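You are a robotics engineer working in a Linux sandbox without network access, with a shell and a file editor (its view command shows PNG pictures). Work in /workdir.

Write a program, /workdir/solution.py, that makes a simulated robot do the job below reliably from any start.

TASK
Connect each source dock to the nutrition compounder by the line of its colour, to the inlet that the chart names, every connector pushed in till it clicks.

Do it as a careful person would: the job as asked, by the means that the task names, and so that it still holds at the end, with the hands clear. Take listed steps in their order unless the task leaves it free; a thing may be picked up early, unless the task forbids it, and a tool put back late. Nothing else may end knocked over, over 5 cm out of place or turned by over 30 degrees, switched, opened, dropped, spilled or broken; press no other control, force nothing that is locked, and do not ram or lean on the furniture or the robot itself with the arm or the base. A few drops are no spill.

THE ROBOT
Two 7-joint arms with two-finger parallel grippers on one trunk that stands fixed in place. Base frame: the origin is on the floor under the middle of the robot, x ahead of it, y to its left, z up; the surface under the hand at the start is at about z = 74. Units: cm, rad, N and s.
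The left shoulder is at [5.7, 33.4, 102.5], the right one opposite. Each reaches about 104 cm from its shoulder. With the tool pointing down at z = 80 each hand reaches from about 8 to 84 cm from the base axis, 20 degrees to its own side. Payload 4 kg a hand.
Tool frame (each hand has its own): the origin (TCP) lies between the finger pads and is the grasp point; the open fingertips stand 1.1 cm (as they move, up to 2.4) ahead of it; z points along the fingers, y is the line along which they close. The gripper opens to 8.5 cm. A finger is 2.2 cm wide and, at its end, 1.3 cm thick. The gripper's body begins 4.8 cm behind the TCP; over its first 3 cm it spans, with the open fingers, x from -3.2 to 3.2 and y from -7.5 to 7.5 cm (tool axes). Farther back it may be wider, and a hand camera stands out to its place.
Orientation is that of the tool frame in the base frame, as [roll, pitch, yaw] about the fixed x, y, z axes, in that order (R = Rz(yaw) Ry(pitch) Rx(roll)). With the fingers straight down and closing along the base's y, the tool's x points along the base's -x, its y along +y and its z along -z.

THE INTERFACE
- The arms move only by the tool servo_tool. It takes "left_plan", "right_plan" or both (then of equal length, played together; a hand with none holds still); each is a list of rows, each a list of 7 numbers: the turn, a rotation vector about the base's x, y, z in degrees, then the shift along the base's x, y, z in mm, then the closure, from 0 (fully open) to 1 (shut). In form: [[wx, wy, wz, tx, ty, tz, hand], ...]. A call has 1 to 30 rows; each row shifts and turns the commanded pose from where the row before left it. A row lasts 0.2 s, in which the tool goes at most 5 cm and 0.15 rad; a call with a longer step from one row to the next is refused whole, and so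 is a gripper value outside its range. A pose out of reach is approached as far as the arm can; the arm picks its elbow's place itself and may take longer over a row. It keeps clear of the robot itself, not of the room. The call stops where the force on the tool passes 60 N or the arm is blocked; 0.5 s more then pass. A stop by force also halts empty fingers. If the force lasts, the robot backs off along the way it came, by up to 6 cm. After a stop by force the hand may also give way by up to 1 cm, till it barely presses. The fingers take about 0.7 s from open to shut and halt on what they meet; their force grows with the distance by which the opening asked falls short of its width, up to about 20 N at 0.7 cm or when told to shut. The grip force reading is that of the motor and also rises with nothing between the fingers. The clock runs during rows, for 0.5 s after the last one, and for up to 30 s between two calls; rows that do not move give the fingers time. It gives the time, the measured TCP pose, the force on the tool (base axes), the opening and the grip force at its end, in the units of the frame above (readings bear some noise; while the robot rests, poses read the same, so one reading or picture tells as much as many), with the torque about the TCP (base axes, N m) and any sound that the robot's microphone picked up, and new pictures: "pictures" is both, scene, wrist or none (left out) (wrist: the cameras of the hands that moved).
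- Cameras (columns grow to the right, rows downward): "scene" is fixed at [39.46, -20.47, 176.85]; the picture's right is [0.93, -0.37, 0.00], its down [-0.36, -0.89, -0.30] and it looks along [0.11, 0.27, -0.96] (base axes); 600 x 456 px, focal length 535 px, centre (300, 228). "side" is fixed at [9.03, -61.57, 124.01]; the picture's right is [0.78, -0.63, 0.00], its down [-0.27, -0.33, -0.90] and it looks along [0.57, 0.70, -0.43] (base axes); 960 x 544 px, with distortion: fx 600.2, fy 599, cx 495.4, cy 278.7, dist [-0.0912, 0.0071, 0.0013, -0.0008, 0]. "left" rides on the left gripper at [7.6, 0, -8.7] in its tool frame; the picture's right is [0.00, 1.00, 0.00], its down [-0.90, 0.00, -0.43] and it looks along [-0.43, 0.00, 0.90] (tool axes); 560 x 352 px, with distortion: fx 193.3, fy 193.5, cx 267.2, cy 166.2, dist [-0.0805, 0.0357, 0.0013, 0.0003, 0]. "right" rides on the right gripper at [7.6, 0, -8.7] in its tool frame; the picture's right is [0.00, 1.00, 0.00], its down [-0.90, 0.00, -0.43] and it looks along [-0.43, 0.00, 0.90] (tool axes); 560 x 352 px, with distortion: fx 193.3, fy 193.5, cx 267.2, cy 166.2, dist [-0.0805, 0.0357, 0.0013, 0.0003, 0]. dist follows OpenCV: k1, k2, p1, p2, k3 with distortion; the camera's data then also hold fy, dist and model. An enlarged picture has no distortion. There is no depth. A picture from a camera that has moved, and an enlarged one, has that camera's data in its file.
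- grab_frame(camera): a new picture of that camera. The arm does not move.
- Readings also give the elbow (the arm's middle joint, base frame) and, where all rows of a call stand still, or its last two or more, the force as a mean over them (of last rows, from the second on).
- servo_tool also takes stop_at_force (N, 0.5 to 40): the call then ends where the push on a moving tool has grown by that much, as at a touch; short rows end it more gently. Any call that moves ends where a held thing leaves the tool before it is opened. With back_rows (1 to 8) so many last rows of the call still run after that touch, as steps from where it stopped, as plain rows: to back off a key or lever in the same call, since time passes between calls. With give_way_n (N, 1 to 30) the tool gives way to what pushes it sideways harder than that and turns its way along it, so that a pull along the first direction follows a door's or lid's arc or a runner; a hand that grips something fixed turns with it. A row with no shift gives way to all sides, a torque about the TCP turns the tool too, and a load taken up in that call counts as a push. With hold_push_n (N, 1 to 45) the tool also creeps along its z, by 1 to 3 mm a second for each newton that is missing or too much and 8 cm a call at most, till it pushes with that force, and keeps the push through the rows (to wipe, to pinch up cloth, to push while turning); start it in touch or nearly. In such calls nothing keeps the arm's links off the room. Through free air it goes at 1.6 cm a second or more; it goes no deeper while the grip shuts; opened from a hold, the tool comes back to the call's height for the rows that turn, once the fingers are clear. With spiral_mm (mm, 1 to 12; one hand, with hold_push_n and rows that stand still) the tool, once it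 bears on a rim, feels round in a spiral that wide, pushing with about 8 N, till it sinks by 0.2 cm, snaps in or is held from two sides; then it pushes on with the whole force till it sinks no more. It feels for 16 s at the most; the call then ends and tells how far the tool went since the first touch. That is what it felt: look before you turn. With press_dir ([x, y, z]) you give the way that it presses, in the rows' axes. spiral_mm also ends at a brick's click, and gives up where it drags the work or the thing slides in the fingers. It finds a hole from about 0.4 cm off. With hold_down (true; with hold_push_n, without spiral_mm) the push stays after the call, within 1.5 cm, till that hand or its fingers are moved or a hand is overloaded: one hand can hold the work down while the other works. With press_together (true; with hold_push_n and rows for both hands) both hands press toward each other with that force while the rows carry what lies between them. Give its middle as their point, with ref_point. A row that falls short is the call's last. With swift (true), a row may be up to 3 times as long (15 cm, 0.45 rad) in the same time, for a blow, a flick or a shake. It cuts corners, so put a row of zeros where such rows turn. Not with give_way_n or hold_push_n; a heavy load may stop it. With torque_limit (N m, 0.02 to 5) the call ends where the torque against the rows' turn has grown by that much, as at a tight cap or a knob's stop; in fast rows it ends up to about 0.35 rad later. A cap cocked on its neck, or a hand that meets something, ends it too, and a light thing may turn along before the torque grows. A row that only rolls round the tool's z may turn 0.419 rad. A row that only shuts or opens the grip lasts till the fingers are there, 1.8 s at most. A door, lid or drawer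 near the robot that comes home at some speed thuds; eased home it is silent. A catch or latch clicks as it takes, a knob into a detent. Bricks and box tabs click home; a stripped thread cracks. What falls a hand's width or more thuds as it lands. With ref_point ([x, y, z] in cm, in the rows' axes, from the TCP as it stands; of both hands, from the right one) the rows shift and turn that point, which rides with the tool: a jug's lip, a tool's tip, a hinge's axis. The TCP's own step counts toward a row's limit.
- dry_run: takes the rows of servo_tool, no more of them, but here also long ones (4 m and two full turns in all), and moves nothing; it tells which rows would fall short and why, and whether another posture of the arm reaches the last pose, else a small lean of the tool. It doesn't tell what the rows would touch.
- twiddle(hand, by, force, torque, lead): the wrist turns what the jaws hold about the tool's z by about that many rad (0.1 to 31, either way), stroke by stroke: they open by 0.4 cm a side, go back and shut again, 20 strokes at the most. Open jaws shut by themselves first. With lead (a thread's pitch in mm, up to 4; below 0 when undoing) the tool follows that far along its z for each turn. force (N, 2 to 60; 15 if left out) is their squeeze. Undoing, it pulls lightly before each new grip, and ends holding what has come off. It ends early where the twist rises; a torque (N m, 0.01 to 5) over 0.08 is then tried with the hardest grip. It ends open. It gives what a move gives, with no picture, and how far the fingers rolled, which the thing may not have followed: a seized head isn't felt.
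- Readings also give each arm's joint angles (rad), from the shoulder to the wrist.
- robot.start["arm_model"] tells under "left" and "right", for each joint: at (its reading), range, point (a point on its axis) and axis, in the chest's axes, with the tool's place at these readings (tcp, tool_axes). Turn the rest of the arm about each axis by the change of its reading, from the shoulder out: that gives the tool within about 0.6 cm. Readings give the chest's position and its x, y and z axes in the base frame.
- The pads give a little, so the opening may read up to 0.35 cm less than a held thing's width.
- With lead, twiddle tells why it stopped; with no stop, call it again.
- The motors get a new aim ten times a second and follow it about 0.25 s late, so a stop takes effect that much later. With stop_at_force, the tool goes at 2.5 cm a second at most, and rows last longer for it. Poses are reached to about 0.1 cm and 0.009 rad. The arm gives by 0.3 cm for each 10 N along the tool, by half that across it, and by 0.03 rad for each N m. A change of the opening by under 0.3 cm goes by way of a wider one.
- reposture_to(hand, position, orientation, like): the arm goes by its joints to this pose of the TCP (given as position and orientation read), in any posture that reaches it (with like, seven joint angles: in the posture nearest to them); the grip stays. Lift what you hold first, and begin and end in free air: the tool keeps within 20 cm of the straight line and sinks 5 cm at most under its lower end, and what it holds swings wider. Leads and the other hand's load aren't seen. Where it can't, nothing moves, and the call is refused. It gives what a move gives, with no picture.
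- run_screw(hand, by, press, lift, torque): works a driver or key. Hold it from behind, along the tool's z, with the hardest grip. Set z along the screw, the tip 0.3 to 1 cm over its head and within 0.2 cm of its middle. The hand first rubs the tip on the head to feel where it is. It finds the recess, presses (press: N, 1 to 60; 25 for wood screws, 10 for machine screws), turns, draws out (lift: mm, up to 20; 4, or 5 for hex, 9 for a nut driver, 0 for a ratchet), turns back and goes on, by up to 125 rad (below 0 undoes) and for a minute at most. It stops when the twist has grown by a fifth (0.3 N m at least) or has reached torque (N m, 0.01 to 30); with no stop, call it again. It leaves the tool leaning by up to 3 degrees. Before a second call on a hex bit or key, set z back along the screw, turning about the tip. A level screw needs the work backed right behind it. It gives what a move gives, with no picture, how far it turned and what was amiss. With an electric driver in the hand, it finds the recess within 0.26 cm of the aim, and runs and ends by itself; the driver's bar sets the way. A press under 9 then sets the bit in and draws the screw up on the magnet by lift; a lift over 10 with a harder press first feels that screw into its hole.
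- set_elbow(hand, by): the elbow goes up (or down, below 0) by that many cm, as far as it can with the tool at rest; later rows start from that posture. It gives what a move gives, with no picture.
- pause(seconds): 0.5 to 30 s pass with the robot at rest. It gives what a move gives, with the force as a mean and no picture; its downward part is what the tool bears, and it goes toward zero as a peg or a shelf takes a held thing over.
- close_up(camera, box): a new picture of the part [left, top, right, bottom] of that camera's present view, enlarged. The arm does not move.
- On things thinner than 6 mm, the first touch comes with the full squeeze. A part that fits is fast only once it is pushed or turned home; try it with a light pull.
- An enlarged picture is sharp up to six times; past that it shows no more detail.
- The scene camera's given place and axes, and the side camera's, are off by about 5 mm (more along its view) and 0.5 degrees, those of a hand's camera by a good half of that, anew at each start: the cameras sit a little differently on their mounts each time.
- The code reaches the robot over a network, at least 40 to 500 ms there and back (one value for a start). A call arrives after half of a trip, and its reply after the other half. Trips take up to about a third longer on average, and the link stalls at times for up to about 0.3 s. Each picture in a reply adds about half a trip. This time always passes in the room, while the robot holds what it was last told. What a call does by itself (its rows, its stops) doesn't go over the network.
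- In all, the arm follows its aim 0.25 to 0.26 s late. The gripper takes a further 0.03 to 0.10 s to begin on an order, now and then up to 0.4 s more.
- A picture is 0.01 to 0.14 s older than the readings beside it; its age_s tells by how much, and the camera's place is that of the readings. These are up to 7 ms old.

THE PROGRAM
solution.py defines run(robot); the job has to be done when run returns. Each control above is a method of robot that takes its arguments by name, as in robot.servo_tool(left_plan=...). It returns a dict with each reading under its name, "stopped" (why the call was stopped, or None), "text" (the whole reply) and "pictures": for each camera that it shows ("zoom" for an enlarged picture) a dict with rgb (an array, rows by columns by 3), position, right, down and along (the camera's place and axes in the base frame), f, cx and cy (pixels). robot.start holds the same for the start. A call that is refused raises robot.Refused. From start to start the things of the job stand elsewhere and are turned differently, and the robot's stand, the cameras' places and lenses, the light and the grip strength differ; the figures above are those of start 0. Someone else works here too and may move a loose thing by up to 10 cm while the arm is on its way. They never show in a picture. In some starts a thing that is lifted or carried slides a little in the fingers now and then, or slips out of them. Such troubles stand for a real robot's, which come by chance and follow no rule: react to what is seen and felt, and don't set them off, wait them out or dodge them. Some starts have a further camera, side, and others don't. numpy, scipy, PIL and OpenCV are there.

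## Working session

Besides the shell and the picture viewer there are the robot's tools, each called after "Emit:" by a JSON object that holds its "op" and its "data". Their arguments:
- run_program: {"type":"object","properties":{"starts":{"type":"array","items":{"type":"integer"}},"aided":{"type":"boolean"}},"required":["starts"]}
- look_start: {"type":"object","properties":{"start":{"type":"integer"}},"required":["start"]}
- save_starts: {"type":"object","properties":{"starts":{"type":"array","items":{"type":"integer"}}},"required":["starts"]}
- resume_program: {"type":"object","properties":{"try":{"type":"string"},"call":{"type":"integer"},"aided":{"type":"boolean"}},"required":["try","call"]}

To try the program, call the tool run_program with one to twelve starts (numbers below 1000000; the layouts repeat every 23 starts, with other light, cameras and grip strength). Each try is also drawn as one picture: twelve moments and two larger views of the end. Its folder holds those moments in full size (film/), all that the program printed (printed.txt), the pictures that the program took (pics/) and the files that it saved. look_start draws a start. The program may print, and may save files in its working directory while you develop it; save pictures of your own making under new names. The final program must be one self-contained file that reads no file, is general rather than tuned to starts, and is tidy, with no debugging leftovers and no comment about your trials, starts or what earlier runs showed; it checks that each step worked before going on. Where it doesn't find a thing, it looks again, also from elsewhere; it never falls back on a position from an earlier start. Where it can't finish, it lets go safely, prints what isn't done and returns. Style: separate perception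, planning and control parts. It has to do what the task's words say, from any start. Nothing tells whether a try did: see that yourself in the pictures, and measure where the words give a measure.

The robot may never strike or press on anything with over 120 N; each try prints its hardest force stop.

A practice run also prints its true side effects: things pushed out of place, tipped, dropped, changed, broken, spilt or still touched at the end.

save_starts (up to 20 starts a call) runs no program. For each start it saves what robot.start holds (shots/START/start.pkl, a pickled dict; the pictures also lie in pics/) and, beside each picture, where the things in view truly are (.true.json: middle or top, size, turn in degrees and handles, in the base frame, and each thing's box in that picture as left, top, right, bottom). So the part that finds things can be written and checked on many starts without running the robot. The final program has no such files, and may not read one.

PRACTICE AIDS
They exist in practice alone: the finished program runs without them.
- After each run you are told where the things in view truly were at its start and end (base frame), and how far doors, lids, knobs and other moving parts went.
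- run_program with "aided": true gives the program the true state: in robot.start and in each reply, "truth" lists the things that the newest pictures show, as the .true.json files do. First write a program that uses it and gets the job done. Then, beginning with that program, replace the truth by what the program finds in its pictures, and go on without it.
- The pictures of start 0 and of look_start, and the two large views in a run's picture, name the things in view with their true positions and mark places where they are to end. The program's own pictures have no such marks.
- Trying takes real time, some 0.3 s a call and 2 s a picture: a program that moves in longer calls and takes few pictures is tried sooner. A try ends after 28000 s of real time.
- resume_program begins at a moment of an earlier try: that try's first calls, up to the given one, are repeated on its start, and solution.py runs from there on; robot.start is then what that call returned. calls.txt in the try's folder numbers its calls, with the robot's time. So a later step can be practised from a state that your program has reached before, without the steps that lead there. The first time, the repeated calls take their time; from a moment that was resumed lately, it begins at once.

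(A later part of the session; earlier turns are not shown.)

```bash
cd /workdir && cat src/e_planning.py
```

```text
# ---------------------------------------------------------------------------------------------
# Planning
# ---------------------------------------------------------------------------------------------

EASY_POSTURE = np.array([-0.26, 0.8, -0.8, 1.7, 1.0, 1.1, 1.3])
JOINT_MARGIN = 0.1
GRIP_TILT = 18.0
GRIP_BACK = 2.25                       # of the TCP behind a held connector's shoulder
HOVER = 11.0                           # from where the hand takes a close look
LANES = (28.0, 51.0)                   # distance from the middle, for inner and outer docks
LANE_END = -39.0                       # where the bend of a laid-out line lies
HANG = 23.5                            # lift that takes a line held at its bend off the table
CLEAR_OF_STATION = -20.0
FINGER_ROOM = 2.7                      # needed beside a tube


@dataclass
class Pose:
    position: np.ndarray
    axes: np.ndarray

    def shifted(self, shift):
        return Pose(self.position + shift, self.axes)

    def backed(self, distance):
        return self.shifted(-distance * self.axes[:, 2])

    def way_to(self, other):
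        """The shift and the rotation vector that lead to another pose."""
        return other.position - self.position, Rotation.from_matrix(other.axes @ self.axes.T).as_rotvec()


def camera_pose(place, axes):
    """The tool's pose that puts its camera at a place."""
    return Pose(place - axes @ CAMERA_IN_TOOL, axes)


@dataclass
class Hold:
    """How a connector sits in the hand: its shoulder in the tool's axes, and the tilt that levels it."""
    shoulder: np.ndarray
    tilt: float

    @classmethod
    def intended(cls):
        axes = tool_axes(GRIP_TILT)
        rise = -axes[2] @ [PAD_HALF_WIDTH, 0, PAD_REACH] - BODY_RADIUS
        return cls(np.array([GRIP_BACK, 0, -rise]) @ axes, GRIP_TILT)

    @classmethod
    def measured(cls, pose, connector):
        tilt = np.degrees(np.arcsin(connector.axis @ pose.axes[:, 2]))
        return cls((connector.shoulder - pose.position) @ pose.axes, tilt)

    def pose(self, shoulder, yaw):
        axes = tool_axes(self.tilt, yaw)
        return Pose(shoulder - axes @ self.shoulder, axes)

    def connector(self, pose):
        return Connector(pose.position + pose.axes @ self.shoulder, pose.axes @ tool_axes(self.tilt)[0])

    def fits_socket(self):
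        """Whether the fingers stay behind the shoulder, and the hand off the bottles."""
        ahead = tool_axes(self.tilt)[0] @ (self.shoulder - [-PAD_HALF_WIDTH, 0, PAD_REACH])
        return ahead > 0.1 and 8 < self.tilt < 35


def grasp_pose(connector):
    return Hold.intended().pose(connector.shoulder, heading_of(connector.axis))


class Reach:
    """What one arm can reach, by the model of its joints."""

    def __init__(self, start, hand):
        self.model = {name: np.array(value) for name, value in start["arm_model"][hand].items()}
        self.chest = Pose(np.array(start["chest position"]), np.array(start["chest axes"]).T)
        self.limits = self.model["range"].T + [[JOINT_MARGIN], [-JOINT_MARGIN]]
        shoulder, elbow, wrist = self.model["point"][[1, 3, 5]]
        self.shoulder = self.chest.position + self.chest.axes @ shoulder
        self.arm_length = np.linalg.norm(elbow - shoulder) + np.linalg.norm(wrist - elbow)
        self.hand_length = np.linalg.norm(self.model["tcp"] - wrist)

    def tool_pose(self, joints):
        shift, turn = self.chest.position, self.chest.axes
        for axis, point, angle in zip(self.model["axis"], self.model["point"], joints - self.model["at"]):
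            step = cv2.Rodrigues(axis * angle)[0]
            shift, turn = shift + turn @ (point - step @ point), turn @ step
        return Pose(shift + turn @ self.model["tcp"], turn @ self.model["tool_axes"].T)

    def posture(self, pose, near):
        """Joint angles for a pose, near to the given ones; None if it is out of reach."""
        if np.linalg.norm(pose.backed(self.hand_length).position - self.shoulder) > 0.97 * self.arm_length:
            return None

        def errors(joints):
            tool = self.tool_pose(joints)
            return np.concatenate([5 * (tool.position - pose.position),
                                   100 * (tool.axes - pose.axes).ravel(), joints - near])

        fit = least_squares(errors, near, bounds=self.limits, ftol=1e-3, max_nfev=40)
        return fit.x if np.abs(fit.fun[:12]).max() < 1 else None

    def follow(self, poses):
        """The posture to begin a path in and the least room to a joint's limit on it, or None."""
        joints, room = EASY_POSTURE, np.inf
        for pose in reversed(poses):
            joints = self.posture(pose, joints)
            if joints is None:
                return None
            room = min(room, np.abs(joints - self.limits).min())
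        return joints, room

    def drawn_in(self, pose):
        """The pose, moved level towards the shoulder if the arm would have to stretch for it."""
        arm = pose.backed(self.hand_length).position - self.shoulder
        level = arm - arm[2] * UP
        excess = np.linalg.norm(level) - np.sqrt(max((0.95 * self.arm_length) ** 2 - arm[2] ** 2, 0))
        return pose.shifted(-max(excess, 0) * unit(level))


@dataclass
class Shift:
    """Carrying a line by its tube; path begins with the grip."""
    colour: str
    hand: str
    posture: np.ndarray
    path: list
    anchored: bool = False


@dataclass
class Plug:
    """Taking a connector from the table, or from the socket that it is stuck in, and seating it."""
    colour: str
    hand: str
    posture: np.ndarray
    connector: Connector
    socket: object
    stuck: bool = False


def distances(points, others):
    return cKDTree(others).query(points)[0] if len(others) else np.full(len(points), np.inf)


def other_points(lines, colour):
    return np.vstack([line.points for name, line in lines.items() if name != colour])


def tube_at(points, near):
    """The middle and the heading of the piece of tube around a point."""
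    piece = points[np.linalg.norm(points - near, axis=1) < 1.5]
    return piece.mean(0), heading_of(long_axis(piece))


def tube_grips(lines, colour, wish):
    """Places to grip a tube as (cost, point, heading), by wish and by room for the fingers."""
    line = lines[colour]
    points = thinned(line.points, 0.7)
    points = points[distances(points, [one.middle for one in line.connectors]) > 5.0]
    if len(points) < 10:
        return []
    costs = wish(points) + 12 * np.maximum(0, FINGER_ROOM - distances(points, other_points(lines, colour)))
    grips = []
    for index in np.argsort(costs):
        if len(grips) < 6 and all(np.linalg.norm(points[index] - grip[1]) > 3 for grip in grips):
            grips.append((costs[index], *tube_at(line.points, points[index])))
    return grips


def room_for_fingers(lines, colour, connector):
    """Whether no other line lies where the fingers would take this connector."""
    offsets = other_points(lines, colour) - connector.middle
    along, across = offsets @ connector.axis, offsets @ np.cross(UP, connector.axis)
    return np.sum((np.abs(along) < 1.8) & (np.abs(across) < 3.0)) < 3


class Planner:
    """Keeps track of the sockets and chooses the next step from where the lines lie."""

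    def __init__(self, station, chart, reaches):
        self.station, self.reaches = station, reaches
        inner_first = sorted(HUES, key=lambda colour: abs(station.lateral(colour)))
        self.ends = {colour: (chart[colour], colour) for colour in inner_first}
        self.lanes = {colour: np.sign(station.lateral(colour)) * LANES[rank // 2]
                      for rank, colour in enumerate(inner_first)}
        self.seated = set()
        self.stuck = {}
        self.shifts, self.misses = Counter(), Counter()

    def open_ends(self, colour):
        return [socket for socket in self.ends[colour] if socket not in self.seated]

    def next_step(self, lines):
        return next(filter(None, self.options(lines)), None)

    def options(self, lines):
        """The steps worth trying, best first; None for one that cannot be done."""
        for colour in self.ends:
            for socket in self.stuck.keys() & self.ends[colour]:
                yield self.plan_reseat(colour, socket)
        loose = [colour for colour in self.ends if len(self.open_ends(colour)) == 2]
        for colour in self.ends:
            if len(self.open_ends(colour)) == 1:
                yield self.plan_plug(colour, lines)
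                yield self.plan_tug(colour, lines)
        yield self.plan_lay_out([colour for colour in loose if not self.in_lane(colour, lines)], lines)
        for colour in loose:
            yield self.plan_plug(colour, lines)
            yield self.plan_lay_out([colour], lines)

    def clear_of_station(self, pose):
        """Whether the hand in this pose and above it keeps off the station and its plugs."""
        body = np.vstack([at.position + GRIPPER @ pose.axes.T for at in (pose, pose.backed(HOVER))])
        inward, left, height = self.station.locate(body).T
        front = np.where(height < DOCK_SIZE, 0, SOCKET_LENGTH) - 0.3
        for socket in self.seated:
            front[(np.abs(left - self.station.lateral(socket)) < 1.6) & (height < DOCK_SIZE)] = -6
        return not np.any((inward > front) & (np.abs(left) < self.station.half_width + 0.7))

    def set_back(self, point, inward=CLEAR_OF_STATION):
        """The point, moved away from the station if it is nearer to it than inward."""
        return point + min(0, inward - self.station.locate(point)[0]) * self.station.inward

    def lane_yaw(self, lateral):
        """Lines far to the side point outward, which suits the wrist."""
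        return self.station.yaw + np.sign(lateral) * np.interp(abs(lateral), LANES, (0, 17))

    def rest_place(self, colour):
        """A free place and heading for a line's end that the line reaches from both its sockets."""
        side = np.sign(self.lanes[colour])
        lateral = self.station.lateral(self.ends[colour][0]) + side * (15 + 3 * (self.shifts[colour] % 2))
        return self.station.point(-22, lateral, 0), self.station.yaw + 25 * side

    def in_lane(self, colour, lines):
        """Whether a loose line lies apart in its lane; less is asked each time it has been moved."""
        line, lane, leeway = lines[colour], self.lanes[colour], 1.3 ** self.shifts[colour]
        if self.shifts[colour] > 3:
            return True
        if len(line.connectors) < 2 or np.sum(distances(line.points, other_points(lines, colour)) < 1.0) > 3:
            return False
        places = self.station.locate(np.array([one.middle for one in line.connectors]))
        turns = [wrap(heading_of(one.axis) - self.lane_yaw(lane)) for one in line.connectors]
        return (places[:, 0].max() < -13 and abs(places[:, 1].mean() - lane) < 7 * leeway
                and np.abs(turns).max() < 35 * leeway)

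    def plan_carry(self, colour, hand, point, heading, turn, places):
        """Gripping a tube and taking it through places, turning it between the first two; or None."""
        reach, plans = self.reaches[hand], []
        places = [places[0], (places[0] + places[1]) / 2, *places[1:]]
        for yaw in (heading, heading + 180):
            grip = Pose(point + (PAD_REACH - TUBE_RADIUS) * UP, tool_axes(0, yaw))
            path = [grip] + [reach.drawn_in(Pose(place + PAD_REACH * UP, tool_axes(0, yaw + min(i / 2, 1) * turn)))
                             for i, place in enumerate(places)]
            way = self.clear_of_station(grip) and reach.follow(path[:4] + path[-1:])
            if way:
                plans.append((way[1], Shift(colour, hand, way[0], path)))
        return max(plans, key=lambda plan: plan[0])[1] if plans else None

    def plan_lay_out(self, colours, lines):
        """Lifting one of these loose lines by its bend, and laying it down in or towards its lane."""
        choices = []
        for colour in colours:
            line, lane = lines[colour], self.lanes[colour]
            ends = [one.middle for one in line.connectors] or [self.station.middle]
            grips = tube_grips(lines, colour, lambda points: np.ptp(gaps := distances(points, ends)) + gaps.min() - gaps)
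            others = self.station.locate(other_points(lines, colour))
            for lateral in (lane, *np.sign(lane) * np.array([12, 0, -12])):
                crowded = np.sum((others[:, 0] < -18) & (np.abs(others[:, 1] - lateral) < 9)) > 10
                cost = 5 * line.covered + 8 * crowded + abs(lateral - lane) / 3 + 2 * self.shifts[colour]
                choices += [(cost + grip[0], colour, lateral, *grip[1:]) for grip in grips]
        for _, colour, lateral, point, heading in sorted(choices, key=lambda choice: choice[0]):
            yaw, bend = self.lane_yaw(lateral), self.station.point(LANE_END, lateral, 0)
            lifted = self.set_back(point + 0.8 * (lines[colour].points.mean(0) - point)) + HANG * UP
            descent = [bend + (HANG - 1.5) * (1 - np.sin(angle)) * heading_vector(yaw)
                       + (HANG * np.cos(angle) + 0.4) * UP for angle in np.radians([0, 25, 50, 70, 90])]
            turn = wrap(2 * (yaw + 90 - heading)) / 2
            for hand in sorted(SIDES, key=lambda hand: -SIDES[hand] * bend[1]):
                if self.reaches[hand].posture(Pose(descent[0] + PAD_REACH * UP, tool_axes(0, 90 * SIDES[hand])), EASY_POSTURE) is None:
                    continue
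                step = self.plan_carry(colour, hand, point, heading, turn, [lifted, *descent])
                if step:
                    return step
        return None

    def plan_tug(self, colour, lines):
        """Bringing the free end of a half connected line to its rest place by the tube."""
        ends = [one.middle for one in lines[colour].connectors[:1]]
        anchor = next(self.station.sockets[end] for end in self.ends[colour] if end in self.seated)
        place, yaw = self.rest_place(colour)

        def wish(points):
            return distances(points, ends) if ends else -distances(points, [anchor])

        for _, point, heading in tube_grips(lines, colour, wish):
            outward = ends[0] - point if ends else point - anchor
            heading += 180 * (heading_vector(heading) @ outward < 0)
            places = [self.set_back(point, -10) + 8 * UP, place + 4 * heading_vector(yaw) + 8 * UP, place + 0.4 * UP]
            for turn, hand in product((wrap(yaw - heading), 0), sorted(SIDES, key=lambda hand: -SIDES[hand] * point[1])):
                step = self.plan_carry(colour, hand, point, heading, turn, places)
                if step:
                    return replace(step, anchored=True)
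        return None

    def plan_plug(self, colour, lines):
        """Seating the loose connector nearest to the line's next socket, if it can be taken."""
        socket = self.open_ends(colour)[0]
        mouth = self.station.sockets[socket]
        connectors = lines[colour].connectors[:len(self.open_ends(colour))]
        if not connectors or self.misses[colour] >= 2:
            return None
        connector = min(connectors, key=lambda one: abs((one.middle - mouth) @ self.station.left))
        if not room_for_fingers(lines, colour, connector) or not self.clear_of_station(grasp_pose(connector)):
            return None
        return self.plan_hand(colour, connector, socket)

    def plan_reseat(self, colour, socket):
        shoulder = self.station.sockets[socket] - self.stuck[socket] * self.station.inward
        step = self.plan_hand(colour, Connector(shoulder, self.station.inward), socket)
        return step and replace(step, stuck=True)

    def plan_hand(self, colour, connector, socket):
        """The plug step for the hand that does it with most ease, or None."""
        seat = Connector(self.station.sockets[socket], self.station.inward)
        halfway = Connector((connector.shoulder + seat.shoulder) / 2, connector.axis + seat.axis)
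        path = [grasp_pose(one) for one in (connector, halfway, seat)]
        ways = {hand: reach.follow(path) for hand, reach in self.reaches.items()}
        hand = max((hand for hand in ways if ways[hand]), key=lambda hand: ways[hand][1], default=None)
        return hand and Plug(colour, hand, ways[hand][0], connector, socket)
```

```bash
cd /workdir && cat src/f_control.py src/g_job.py
```

```text
# ---------------------------------------------------------------------------------------------
# Control
# ---------------------------------------------------------------------------------------------

CONNECTOR_GAP, TUBE_GAP = 2.7, 1.9     # between the fingers as they go down
TOUCH_FORCE = 4.0
TUG_FORCE = 6.0                        # below what pulls a seated connector out
RIM_FORCE, SEAT_FORCE = 9.0, 19.0      # the hardest push outside and inside a socket
ARM_STIFFNESS = 30.0                   # N/cm
MAX_ROWS = 30


class Setback(Exception):
    """A step did not work out."""


class Rig:
    """The robot, its latest readings and the sounds that it has heard."""

    def __init__(self, robot):
        self.robot = robot
        self.readings = dict(robot.start)
        self.sounds = ""

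    def call(self, control, **arguments):
        try:
            reply = getattr(self.robot, control)(**arguments)
        except self.robot.Refused as refusal:
            raise Setback(f"{control} was refused: {refusal}") from refusal
        self.readings.update(reply)
        self.sounds += str(reply.get("heard") or "")
        return reply

    def heard(self, sound):
        """Whether this sound has been heard since it was last asked for."""
        found, self.sounds = sound in self.sounds, self.sounds.replace(sound, "")
        return found


class Arm:
    """One arm with its gripper and its camera."""

    def __init__(self, rig, hand):
        self.rig, self.hand, self.side = rig, hand, SIDES[hand]
        self.closure = 0.0
        self.mount = np.zeros(6)
        self.first_picture, self.first_pose = rig.readings["pictures"][hand], self.pose

    def reading(self, name):
        return np.array(self.rig.readings[f"{self.hand}_{name}"])

    @property
    def pose(self):
        return Pose(self.reading("position"), Rotation.from_euler("xyz", self.reading("orientation")).as_matrix())

    @property
    def holding(self):
        return self.closure == 1.0 and self.reading("opening") > 0.2

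    def row(self, shift=np.zeros(3), turn=np.zeros(3)):
        return [*np.degrees(turn).tolist(), *(10 * shift).tolist(), self.closure]

    def play(self, rows, **options):
        """Runs the rows; returns why they were stopped, or None."""
        for first in range(0, len(rows), MAX_ROWS):
            plan = {f"{self.hand}_plan": rows[first:first + MAX_ROWS]}
            stopped = self.rig.call("servo_tool", **plan, **options)["stopped"]
            if stopped:
                return stopped
        return None

    def rows_through(self, poses):
        rows, stride = [], 2.5 if self.closure == 1.0 else 4.0
        for start, end in zip([self.pose, *poses], poses):
            shift, turn = start.way_to(end)
            count = int(max(np.linalg.norm(shift) / stride, np.linalg.norm(turn) / 0.12)) + 1
            rows += [self.row(shift / count, turn / count)] * count
        return rows

    def move(self, *poses, within=1.0, rest=0, **options):
        """Goes through the poses in straight lines, to end within so many cm of the last."""
        was_holding = self.holding
        for _ in range(4):
            stopped = self.play(self.rows_through(poses) + [self.row()] * rest, **options)
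            if stopped or was_holding != self.holding:
                raise Setback(f"the {self.hand} hand was stopped: {stopped or 'it lost its hold'}")
            poses = poses[-1:]
            shift, turn = self.pose.way_to(poses[0])
            error = max(np.linalg.norm(shift), 10 * np.linalg.norm(turn))
            if error < within:
                return
        if error > within + 0.3:
            raise Setback(f"the {self.hand} hand fell short by {error:.1f} cm")

    def travel(self, pose, posture=EASY_POSTURE):
        """Goes by the joints to a pose high over the table."""
        orientation = Rotation.from_matrix(pose.axes).as_euler("xyz")
        try:
            self.rig.call("reposture_to", hand=self.hand, position=pose.position.tolist(),
                          orientation=orientation.tolist(), like=posture.tolist())
        except Setback:
            self.move(pose, within=3.0)

    def set_gap(self, gap):
        """Opens the fingers to a width; zero shuts them on what is there."""
        self.closure = 1.0 - gap / STROKE
        self.play([self.row()])

    def take(self, pose, width):
        """Feels down to the table in a pose and shuts the fingers on a thing of this width."""
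        self.move(pose.shifted(1.6 * UP), within=0.12)
        self.play(self.rows_through([pose.shifted(-0.4 * UP)]), stop_at_force=TOUCH_FORCE)
        if self.pose.position[2] > pose.position[2] + 0.4:
            raise Setback("a finger came down on something")
        self.grip(width)

    def grip(self, width):
        self.set_gap(0.0)
        if not width - 0.3 < self.reading("opening") < width + 0.15:
            opening = self.reading("opening")
            self.set_gap(CONNECTOR_GAP)
            raise Setback(f"the fingers shut to {opening:.2f} cm on what should be {width} cm wide")

    def push_home(self, seat, direction):
        """Pushes a held connector towards its seat, giving way sideways; whether it clicked."""
        self.rig.heard("snap")
        for _ in range(30):
            way, turn = self.pose.way_to(seat)
            force = self.reading("ft_force")
            short, resistance = way @ direction, -force @ direction
            if self.rig.heard("snap"):
                self.play([self.row(0.15 * direction), self.row()])
                return True
            if resistance > (RIM_FORCE if short > 0.9 else SEAT_FORCE) or short < -0.9 or not self.holding:
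                return False
            sideways = way + force / ARM_STIFFNESS
            sideways -= sideways @ direction * direction
            advance = 0.3 if short > 1.4 and resistance < 2 else 0.18
            self.play([self.row(sideways + advance * direction, 0.7 * turn), self.row(), self.row()])
        return False

    def ease_off(self, direction):
        """Takes back the push along a direction."""
        resistance = -self.reading("ft_force") @ direction
        self.play([self.row(-np.clip(resistance / 22, 0, 0.7) * direction)])

    def look(self, box):
        picture = self.rig.call("close_up", camera=self.hand, box=[int(edge) for edge in box])
        return View(picture["pictures"]["zoom"], self.hand, self.mount)

    def look_at(self, point, magnification):
        in_tool = (point - self.pose.position) @ self.pose.axes
        pixel = View(self.first_picture, self.hand).project(self.first_pose.position + self.first_pose.axes @ in_tool)
        size = np.array(self.first_picture["rgb"].shape[1::-1])
        half = size / magnification / 2
        pixel = np.clip(pixel, half, size - half)
        return self.look([*pixel - half, *pixel + half])

    def look_around(self):
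        """Two overlapping pictures of all that the gripper does not hide."""
        size = np.tile(self.first_picture["rgb"].shape[1::-1], 2)
        return [self.look(size * box) for box in ((0, 0, 0.64, 0.64), (0.36, 0, 1, 0.64))]


# ---------------------------------------------------------------------------------------------
# The job
# ---------------------------------------------------------------------------------------------

# Poses of the left tool as (x, y, z, tilt, yaw); those of the right one are their mirror images.
LOOKOUTS = ((36, 30, 110, 36, -15), (34, 38, 114, 30, -20), (42, 22, 112, 40, -5))
SURVEYS = ((36, 40, 110, 15, 0), (33, 32, 114, 6, 0), (44, 46, 112, 18, 0))
ASIDE = (30, 60, 110, 15, 30)
# Places of the left camera before the station as (inward, left, height, tilt, yaw, roll).
CHART_VIEW = (-28, 4, 34, 50, 0, 0)
SOCKET_VIEWS = ((-24, 10, 14, 52, 0, 0), (-23, 21, 14, 52, -20, 0), (-23, 2, 13, 62, 18, 0),
                (-24, 10, 15, 55, 0, 25), (-24, 10, 14, 55, 0, -22))
SEAT_VIEW = (-15, 14, 30, 18, 0, 0)
# Changes of place for looking again, and of aim as (left, up) for pushing again.
OTHER_PLACES = ((0, 0, 0), (-2, 3, 2), (-1, -2, 4))
OTHER_AIMS = ((0, 0), (0, 0), (0, 0.2), (0, -0.2))
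TRAVEL_HEIGHT = 30.0
SEATED_GAP = 0.35
MAX_STEPS = 60


class Job:
    def __init__(self, robot):
        self.rig = Rig(robot)
        self.arms = {hand: Arm(self.rig, hand) for hand in SIDES}
        self.reaches = {hand: Reach(robot.start, hand) for hand in SIDES}
        self.station = self.planner = None

    def run(self):
        """Does the job and returns what is left undone."""
        self.station = self.find_station()
        chart = self.study_station()
        self.planner = Planner(self.station, chart, self.reaches)
        setbacks = 0
        for _ in range(MAX_STEPS):
            try:
                if self.rig.heard("pop"):
                    self.inspect(popped=True)
                if not self.undone():
                    self.inspect()
                    if not self.undone():
                        break
                self.do_next_step(SURVEYS[setbacks % len(SURVEYS)])
                setbacks = 0
            except Setback as setback:
                print(f"Looking again, as {setback}.")
                setbacks += 1
                self.let_go()
        return self.undone()

    def undone(self):
        return [f"the {colour} line is not seated in "
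                + ("its dock" if socket == colour else f"inlet {socket + 1}")
                for colour in HUES for socket in self.planner.open_ends(colour)]

    def do_next_step(self, survey):
        self.park(survey)
        lines = find_lines([view for arm in self.arms.values() for view in arm.look_around()], self.station)
        step = self.planner.next_step(lines)
        if step is None:
            self.inspect()
            raise Setback("no line was found that can be taken")
        arm = self.arms[step.hand]
        if isinstance(step, Shift):
            self.shift(arm, step)
        else:
            self.plug(arm, step)
        self.rise(arm)

    # Getting about

    def park(self, where):
        for arm in self.arms.values():
            self.park_arm(arm, where)

    def park_arm(self, arm, where):
        x, y, z, tilt, yaw = where
        pose = Pose(np.array([x, arm.side * y, z], float), tool_axes(tilt, arm.side * yaw))
        if np.linalg.norm(pose.position - arm.pose.position) > 1:
            arm.travel(pose)

    def above(self, arm, pose):
        """The pose from which this one is reached, and to which the hand returns."""
        position = pose.position + (TRAVEL_HEIGHT - self.station.locate(pose.position)[2]) * UP
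        position += min(0, CLEAR_OF_STATION - self.station.locate(position)[0]) * self.station.inward
        return self.reaches[arm.hand].drawn_in(Pose(position, pose.axes))

    def approach(self, arm, pose, posture, gap, working_at):
        """Brings a hand down to a pose; the other steps aside if the work is on its half."""
        if min(arm.side * point[1] for point in working_at) < 5:
            self.park_arm(next(other for other in self.arms.values() if other is not arm), ASIDE)
        arm.travel(self.above(arm, pose), posture)
        arm.closure = 1.0 - gap / STROKE
        arm.move(pose, rest=1)

    def rise(self, arm):
        if self.station.locate(arm.pose.position)[2] < TRAVEL_HEIGHT - 3:
            clear = self.reaches[arm.hand].drawn_in(arm.pose.backed(7))
            arm.move(clear, self.above(arm, clear), within=4.0)

    def let_go(self):
        """Lowers whatever is held to the table, and lifts the hands clear."""
        for arm in self.arms.values():
            with suppress(Setback):
                if arm.holding:
                    over = self.planner.set_back(arm.pose.position, -12)
                    arm.move(Pose(over, arm.pose.axes), stop_at_force=TUG_FORCE)
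                    height = self.station.locate(over)[2] - PAD_REACH - 1.0
                    arm.move(arm.pose.shifted(-height * UP), stop_at_force=TOUCH_FORCE)
            with suppress(Setback):
                if arm.closure == 1.0:
                    arm.set_gap(CONNECTOR_GAP)
                self.rise(arm)

    def viewpoint(self, arm, view, change=(0, 0, 0)):
        inward, left, height = np.add(view[:3], change)
        tilt, yaw, roll = view[3:]
        axes = tool_axes(tilt, self.station.yaw + arm.side * yaw, arm.side * roll)
        return camera_pose(self.station.point(inward, arm.side * left, height), axes)

    # Learning the station

    def find_station(self):
        for lookout in LOOKOUTS:
            self.park(lookout)
            views = [arm.look_at(arm.pose.position, 1) for arm in self.arms.values()]
            station = find_docks(views)
            if station:
                return station
        raise Setback("the docks were not found")

    def study_station(self):
        """Measures the sockets and the cameras' mounts, and returns what the chart says."""
        for change in OTHER_PLACES:
            self.park(SURVEYS[0])
            chart_views, socket_views = zip(*[self.picture_station(arm, change) for arm in self.arms.values()])
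            socket_views = sum(socket_views, [])
            measured = measure_station(socket_views, self.station)
            if measured is None:
                continue
            self.station, mounts = measured
            for hand, arm in self.arms.items():
                arm.mount = mounts[hand]
            socket_views = [View(view.picture, view.hand, mounts[view.hand]) for view in socket_views]
            numerals = inlet_numerals(socket_views, self.station)
            if numerals is None:
                continue
            charts = [chart for view in chart_views if (chart := read_chart(view, self.station, numerals))]
            if charts and all(chart == charts[0] for chart in charts):
                return charts[0]
        raise Setback("the sockets could not be measured or the chart not be read")

    def picture_station(self, arm, change):
        """One hand's view of the chart and its views of the sockets."""
        station = self.station
        arm.mount = np.zeros(6)
        arm.travel(self.viewpoint(arm, CHART_VIEW, change))
        chart_view = arm.look_at(station.point(23, 0, 16), 2.5)
        labels = chart_labels(chart_view, station)
        if labels:
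            chart_view = arm.look_at(labels[2], 4.5)
        socket_views = []
        for view in SOCKET_VIEWS:
            arm.move(self.viewpoint(arm, view, change), rest=2)
            socket_views.append(arm.look_at(station.point(0, arm.side * 9.5, SOCKET_HEIGHT), 1.75))
        arm.move(self.viewpoint(arm, CHART_VIEW, (0, 6, -2)))
        self.park_arm(arm, SURVEYS[0])
        return chart_view, socket_views

    # Moving lines

    def shift(self, arm, step):
        grip, *path = step.path
        self.planner.shifts[step.colour] += 1
        self.planner.misses[step.colour] = 0
        hover = self.reaches[arm.hand].drawn_in(grip.backed(HOVER))
        self.approach(arm, hover, step.posture, TUBE_GAP, [pose.position for pose in step.path])
        planned = grip.position - (PAD_REACH - TUBE_RADIUS) * UP
        points = thinned(lines_in_view(arm.look_at(planned, 2), self.station)[step.colour].points, 0.1)
        if np.sum(distances(points, [planned]) < 2.0) < 20:
            raise Setback(f"the {step.colour} line is no longer where it was")
        point, heading = tube_at(points, points[distances(points, [planned]).argmin()])
        yaw = heading_of(-grip.axes[:, 0])
        arm.take(Pose(grip.position + point - planned, tool_axes(0, yaw + wrap(2 * (heading - yaw)) / 2)), 2 * TUBE_RADIUS)
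        options = {"stop_at_force": TUG_FORCE} if step.anchored else {}
        arm.move(arm.pose.shifted(3 * UP), *path[:3], rest=3, within=3.0, **options)
        arm.move(*path[3:], **options)
        arm.set_gap(CONNECTOR_GAP)

    def plug(self, arm, step):
        self.planner.misses[step.colour] += 1
        mouth = self.station.sockets[step.socket]
        hover = self.reaches[arm.hand].drawn_in(grasp_pose(step.connector).backed(HOVER))
        self.approach(arm, hover, step.posture, CONNECTOR_GAP, [hover.position, mouth])
        if step.stuck:
            self.draw_out(arm, step)
        else:
            self.pick_up(arm, step)
        for left, up in OTHER_AIMS:
            hold = self.measure_hold(arm, step)
            if not hold.fits_socket():
                break
            if self.insert(arm, hold, mouth + left * self.station.left + up * UP):
                self.planner.seated.add(step.socket)
                self.planner.misses[step.colour] = 0
                return
        self.put_down(arm, step.colour)
        raise Setback(f"the {step.colour} connector has to be gripped anew")

    def pick_up(self, arm, step):
        view = arm.look_at(step.connector.middle, 2)
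        lines = lines_in_view(view, self.station)
        near = [one for one in distinct(lines[step.colour].connectors)
                if np.linalg.norm(one.middle - step.connector.middle) < 3]
        if not near:
            raise Setback(f"the {step.colour} connector is no longer where it was")
        connector = fit_lying(view, step.colour, near[0])
        pose = grasp_pose(connector)
        if not (room_for_fingers(lines, step.colour, connector) and self.planner.clear_of_station(pose)):
            raise Setback(f"there is no room to take the {step.colour} connector")
        arm.take(pose, 2 * BODY_RADIUS)
        lifted = self.reaches[arm.hand].drawn_in(arm.pose.backed(9))
        arm.move(lifted, Pose(self.planner.set_back(lifted.position, -14), lifted.axes), within=3.0)

    def draw_out(self, arm, step):
        """Takes a connector out of the socket that it is not seated in."""
        del self.planner.stuck[step.socket]
        pose = grasp_pose(step.connector)
        arm.move(pose.backed(4), within=0.15)
        arm.move(pose, stop_at_force=TOUCH_FORCE)
        arm.grip(2 * BODY_RADIUS)
        self.back_out(arm)

    def back_out(self, arm):
        out = arm.pose.shifted(-3 * self.station.inward)
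        arm.move(out, out.shifted(2.5 * UP))
        self.rig.heard("pop")

    def measure_hold(self, arm, step):
        """Looks at the held connector where only the table is behind it."""
        intended, station = Hold.intended(), self.station
        pose = intended.pose(station.point(-13, 0.65 * station.lateral(step.socket), 7.5), station.yaw)
        arm.move(pose.shifted(max(0, arm.pose.position[2] - pose.position[2]) * UP), pose, rest=1)
        expected = intended.connector(arm.pose)
        return Hold.measured(arm.pose, fit_held(arm.look_at(expected.middle, 6), step.colour, expected))

    def insert(self, arm, hold, mouth):
        """Pushes the held connector into a socket; lets go if it clicks, else comes back with it."""
        inward = self.station.inward
        seat = hold.pose(mouth, self.station.yaw)
        arm.move(seat.shifted(-3 * inward + 2.5 * UP), seat.shifted(-2 * inward), within=0.15)
        clicked = arm.push_home(seat, inward)
        if not arm.holding:
            self.rig.sounds += "pop"
            raise Setback("the connector slipped out of the fingers")
        arm.ease_off(inward)
        if clicked:
            arm.set_gap(CONNECTOR_GAP)
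        else:
            self.back_out(arm)
        return clicked

    def put_down(self, arm, colour):
        place, yaw = self.planner.rest_place(colour)
        pose = Hold.intended().pose(place + 4 * heading_vector(yaw) + 1.5 * UP, yaw)
        arm.move(pose.shifted(7 * UP))
        arm.move(pose, stop_at_force=TOUCH_FORCE)
        arm.set_gap(CONNECTOR_GAP)

    # Checking

    def inspect(self, popped=False):
        """Looks at every socket; after a pop, the worst one counts as unseated in any case."""
        planner, station, gaps = self.planner, self.station, {}
        self.park(SURVEYS[0])
        for arm in self.arms.values():
            pose = self.viewpoint(arm, SEAT_VIEW)
            arm.travel(self.above(arm, pose))
            arm.move(pose, rest=2)
            view = arm.look_at(station.point(0, arm.side * SEAT_VIEW[1], SOCKET_HEIGHT), 2.5)
            arm.move(self.above(arm, pose))
            self.park_arm(arm, SURVEYS[0])
            gaps.update({socket: seat_gap(view, station, socket, colour) for colour in HUES
                         for socket in planner.ends[colour] if arm.side * station.lateral(socket) > 0})
        gaps = {socket: gap for socket, gap in gaps.items() if gap is not None}
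        seated = {socket for socket in planner.seated if gaps.get(socket, np.inf) < SEATED_GAP}
        if popped and seated and seated == planner.seated == gaps.keys():
            seated.remove(max(seated, key=gaps.get))
        planner.seated = seated
        planner.stuck = {socket: max(gap, 0) for socket, gap in gaps.items() if socket not in seated}


def run(robot):
    job = Job(robot)
    try:
        undone = job.run()
    except Setback as setback:
        undone = [f"no line is connected, as {setback}"]
    for item in undone:
        print(f"Not done: {item}.")
    if not undone:
        print("All eight connectors have clicked in.")
```

```bash
cd /workdir && cat dev/tail.py dev/build.sh dev/dd.py dev/t10.py dev/data.py; ls runs dev
```

```text
# ======== development wrapper ========
import pickle as _pk, time as _tm, traceback as _tb
_LOG = None; _DATA = []; _RIG = []
def _log(*a):
    global _LOG
    if _LOG is None: _LOG = open('dbg.txt', 'w')
    t = _RIG[0].readings.get('time') if _RIG else 0
    print('%6.1f' % t, *a, file=_LOG); _LOG.flush()
np.set_printoptions(precision=2, suppress=True, linewidth=200)
def _truth(colour=None):
    if 'truth' not in _RIG[0].robot.start: return None
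    T = _RIG[0].robot.grab_frame(camera='scene')['truth']
    return [t for t in T if colour is None or t['name'] == colour + ' connector']
def _wrap(owner, name, after):
    f = owner[name] if isinstance(owner, dict) else getattr(owner, name)
    def g(*a, **k):
        t = _tm.process_time(); r = f(*a, **k); after(r, _tm.process_time() - t, *a, **k); return r
    if isinstance(owner, dict): owner[name] = g
    else: setattr(owner, name, g)
_G = globals()
def _call(r, dt, rig, control, **k):
    if not _RIG: _RIG.append(rig)
    _RIG[0].n = getattr(_RIG[0], 'n', 0) + 1
    if control == 'close_up':
        _RIG[0].truth = r.get('truth'); _log('  #%d zoom' % _RIG[0].n, k); return
    h = k.get('hand') or ('left' if 'left_plan' in k else 'right')
    _log('  #%d' % _RIG[0].n, control[:5], h[0], len(k.get(h + '_plan', [])), r[h + '_position'], 'F', r[h + '_ft_force'], 'o', r[h + '_opening'], 'q', np.array(r[h + '_joint angles']), r['stopped'] or '', r.get('heard') or '')
_wrap(Rig, 'call', _call)
def _keep(kind, **k): _DATA.append(dict(kind=kind, t=_RIG[0].readings['time'], **k))
def _v(view): return (view.picture, view.hand, getattr(view, '_m', np.zeros(6)))
_vi = View.__init__
def _vinit(self, picture, hand, mount=np.zeros(6)): _vi(self, picture, hand, mount); self._m = mount
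View.__init__ = _vinit
_wrap(_G, 'find_docks', lambda r, dt, views: (_log('DOCKS', r and (r.middle, r.yaw)), _keep('docks', views=[_v(v) for v in views])))
_wrap(_G, 'measure_station', lambda r, dt, views, rough: (_log('STATION %.1fs' % dt, r and (r[0].sockets, r[1])), _keep('cal', views=[_v(v) for v in views], rough=rough.sockets, sockets=r and r[0].sockets)))
_wrap(_G, 'read_chart', lambda r, dt, view, st, n: (_log('CHART', r), _keep('chart', view=_v(view), numerals=n, result=r)))
def _lines(r, dt, views, st):
    _log('LINES %.1fs' % dt, *['%s%s' % (c[0] + '*' * l.covered, [(*st.locate(n.middle)[:2].round().astype(int).tolist(), round(heading_of(n.axis))) for n in l.connectors]) for c, l in r.items()])
    _keep('lines', views=[_v(v) for v in views], lines={c: (l.points.astype('f4'), [(n.shoulder, n.axis) for n in l.connectors], l.covered) for c, l in r.items()})
_wrap(_G, 'find_lines', _lines)
def _step(r, dt, pl, lines):
    st = pl.station
    d = None if r is None else (st.locate(r.path[0].position), st.locate(r.path[-1].position), r.anchored) if isinstance(r, Shift) else (st.locate(r.connector.shoulder), r.socket, r.stuck)
    _log('STEP %.1fs' % dt, r and (type(r).__name__, r.colour, r.hand), d); _DATA[-1]['step'] = r and (type(r).__name__, r.colour, r.hand, d); _DATA[-1]['seated'] = set(pl.seated)
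_wrap(Planner, 'next_step', _step)
def _cmp(n, colour):
    T = [t for t in (getattr(_RIG[0], 'truth', None) or []) if t['name'] == colour + ' connector']
    if not T: return None, ''
    c = n.shoulder - 0.95 * n.axis; t = min(T, key=lambda t: np.linalg.norm(t['centre'] - c))
    return t, ('ERR', c - t['centre'], 'yaw %.1f' % wrap(heading_of(n.axis) - t['yaw'] - 90), 'pitch %.1f true %.0f' % (np.degrees(np.arcsin(n.axis[2])), t['tilt'] - 90))
def _fit(kind):
    def f(r, dt, view, colour, guess):
        t, e = _cmp(r, colour)
        _log(kind.upper(), colour, 'met %.2f' % r.score, 'moved', r.shoulder - guess.shoulder, 'pitch %.1f' % np.degrees(np.arcsin(r.axis[2])), *e)
        _keep(kind, view=_v(view), colour=colour, guess=(guess.shoulder, guess.axis), result=(r.shoulder, r.axis, r.score), truth=t)
    return f
_wrap(_G, 'fit_lying', _fit('lying')); _wrap(_G, 'fit_held', _fit('held'))
_wrap(_G, 'seat_gap', lambda r, dt, view, st, socket, colour: (_log('GAP', socket, colour, r and round(r, 2)), _keep('gap', view=_v(view), socket=socket, colour=colour, result=r)))
_wrap(Arm, 'push_home', lambda r, dt, arm, seat, d: _log('PUSH', r, 'left to go', seat.position - arm.pose.position))
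_si = Setback.__init__
Setback.__init__ = lambda self, *a: (_si(self, *a), _log('SETBACK', *a))[0]
_run = run
def run(robot):
    try: _run(robot)
    except Exception: _log(_tb.format_exc()); raise
    finally: _pk.dump(_DATA, open('data.pkl', 'wb'))
cd /workdir; cat src/[a-z]_*.py > dev/sol.py
if [ "$1" = dev ]; then cat dev/sol.py dev/tail.py > solution.py; fi
if [ "$1" = final ]; then cp dev/sol.py solution.py; fi
import pickle,numpy as np,cv2,sys,glob
from sol import *
from data import sheet
np.set_printoptions(precision=2,suppress=True,linewidth=170)
def data(run): return pickle.load(open(f'/workdir/runs/{run}/data.pkl','rb'))
def kind(run,k): return [d for d in data(run) if d['kind']==k]
from dd import *
import time
runs=sys.argv[1:] or ['013_start0','013_start13']
H=[d for r in runs for d in kind(r,'held') if d['truth']]
def fit2(view,colour,expected,rims,k=8,w=0.06,mode=0,spread=(0.4,0.25,8)):
    left=np.cross(UP,expected.axis)
    if mode==0: image=colourfulness(view.rgb,colour)*np.clip(view.rgb.max(2)/60,0,1)
    elif mode==1: image=np.sqrt(np.ptp(view.rgb,axis=2)*colour_mask(view.rgb,colour,0))
    else: image=np.ptp(view.rgb,axis=2)*colour_mask(view.rgb,colour,0)
    image=ndimage.gaussian_filter(image,1.5); image/=np.percentile(image,95)
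    s,r,a=np.array([(s,r,sg*a) for s,r,A in rims for a in A for sg in (-1,1)]).T; a=np.radians(a)
    def score(X):
        pitch=np.radians(X[:,3])[:,None,None]
        axis=np.cos(pitch)*expected.axis+np.sin(pitch)*UP; up=np.cross(axis,left)
        c=(expected.middle+X[:,:3]@np.array([expected.axis,UP,left]))[:,None]+(s[:,None]+BODY_LENGTH/2)*axis
        rad=np.cos(a)[:,None]*up+np.sin(a)[:,None]*left
        px=view.project(np.array([c+(r[:,None]+e)*rad for e in (-w,w)]))
        i,o=ndimage.map_coordinates(image,[px[...,1],px[...,0]],order=1,mode='nearest')
        return (i-o).mean(1)
    best=np.zeros(4); sp=np.array([spread[0],spread[1],.1,spread[2]])
    X=np.array(list(product(np.arange(-1.6,1.01,.1),np.arange(-.7,.71,.1),(-.08,0,.08),np.arange(-24,25,3))))
    S=score(X); top=S.max(); best=X[(k*S/top-np.log1p((X/sp)**2).sum(1)*.5).argmax()]
    X=best+np.array(list(product(np.arange(-.4,.41,.05),np.arange(-.25,.26,.025),np.arange(-.08,.09,.04),np.arange(-4,4.1,1))))
    S=score(X); L=k*S/S.max()-np.log1p((X/sp)**2).sum(1)*.5; W=np.exp(8*(L-L.max())); x=W@X/W.sum()
    axis=heading_vector(heading_of(expected.axis),x[3])
    return Connector(expected.middle+x[0]*expected.axis+x[1]*UP+BODY_LENGTH/2*axis,axis,S.max())
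def ev(f,show=False):
    E=[]
    for d in H:
        v=View(*d['view']); t=d['truth']; n=f(v,d['colour'],Connector(*d['guess']))
        E.append([*(n.shoulder-.9*n.axis-t['centre'])[[0,2]],np.degrees(np.arcsin(n.axis[2]))-(t['tilt']-90),n.score])
    E=np.array(E)
    if show: print(E.T)
    print('   median',np.median(E,0),'sd',E.std(0),'max',np.abs(E).max(0))
if __name__=='__main__':
    print('prior'); ev(lambda v,c,e:e)
    print('old'); ev(fit_held)
    for name,rims in dict(a=[(0,.75,range(5,75,10)),(-2.4,.75,range(95,140,10)),(-3.3,.4,(90,)),(-3.6,.38,(90,110))],
                      b=[(-.05,.75,range(5,75,10)),(-2.4,.75,range(95,140,10)),(-3.3,.4,(90,)),(-3.6,.38,(90,110))]).items():
        for mode in (0,1,2):
            t=time.time(); print(name,mode); ev(lambda v,c,e:fit2(v,c,e,rims,mode=mode),mode==1)
    print((time.time()-t)/len(H))
import pickle,glob,json,numpy as np,cv2
STARTS=[0,2,3,6,7,10,13,14,15,16,18,20]
def load(s):
    L=pickle.load(open(f'/workdir/runs/012_start{s}/log.pkl','rb'))
    D={'y0':L[-1]['y0']}
    for e in L[:-1]:
        if 'tag' in e: D.setdefault(e['tag'],[]).append((e['cam'],e['pictures']['zoom']))
    T={}
    for f in glob.glob(f'/workdir/shots/{s}/pics/*.true.json'):
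        for t in json.load(open(f))['things']: T[(t['name'],tuple(t['centre']))]=t
    D['truth']=list(T.values())
    return D
def sheet(ims,cols,out='/workdir/dev/m.png',size=None):
    if size is None: size=ims[0].shape[1::-1]
    ims=[cv2.resize(i if i.ndim==3 else cv2.cvtColor(i,cv2.COLOR_GRAY2RGB),size,interpolation=cv2.INTER_AREA)[:,:,::-1] for i in ims]
    while len(ims)%cols: ims.append(ims[0]*0)
    cv2.imwrite(out,np.vstack([np.hstack(ims[i:i+cols]) for i in range(0,len(ims),cols)]))
dev:
__pycache__
build.sh
cal0.pkl
cal10.pkl
cal13.pkl
cal14.pkl
cal15.pkl
cal16.pkl
cal18.pkl
cal2.pkl
cal20.pkl
cal3.pkl
cal6.pkl
cal7.pkl
data.py
dd.py
k2.py
kin.py
m.png
m2.png
mont.py
outline.py
sheet.py
sheet0.png
sheet1.png
sheet2.png
sheet3.png
sight.pkl
sol.py
t1.py
t10.py
t2.py
t3.py
t4.py
t5.py
t6.py
t7.py
t8.py
t9.py
table.py
tail.py
tri.py
truths.py
xlib.py
xlib2.py
xlib3.py

runs:
003_start0
004_start0
005_start0
005_start1
006_start0
007_start0
008_start0
009_start0
010_start13
010_start19
011_start13
011_start19
012_start0
012_start10
012_start13
012_start14
012_start15
012_start16
012_start18
012_start2
012_start20
012_start3
012_start6
012_start7
013_start0
013_start13
013_start16
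014_start0
```

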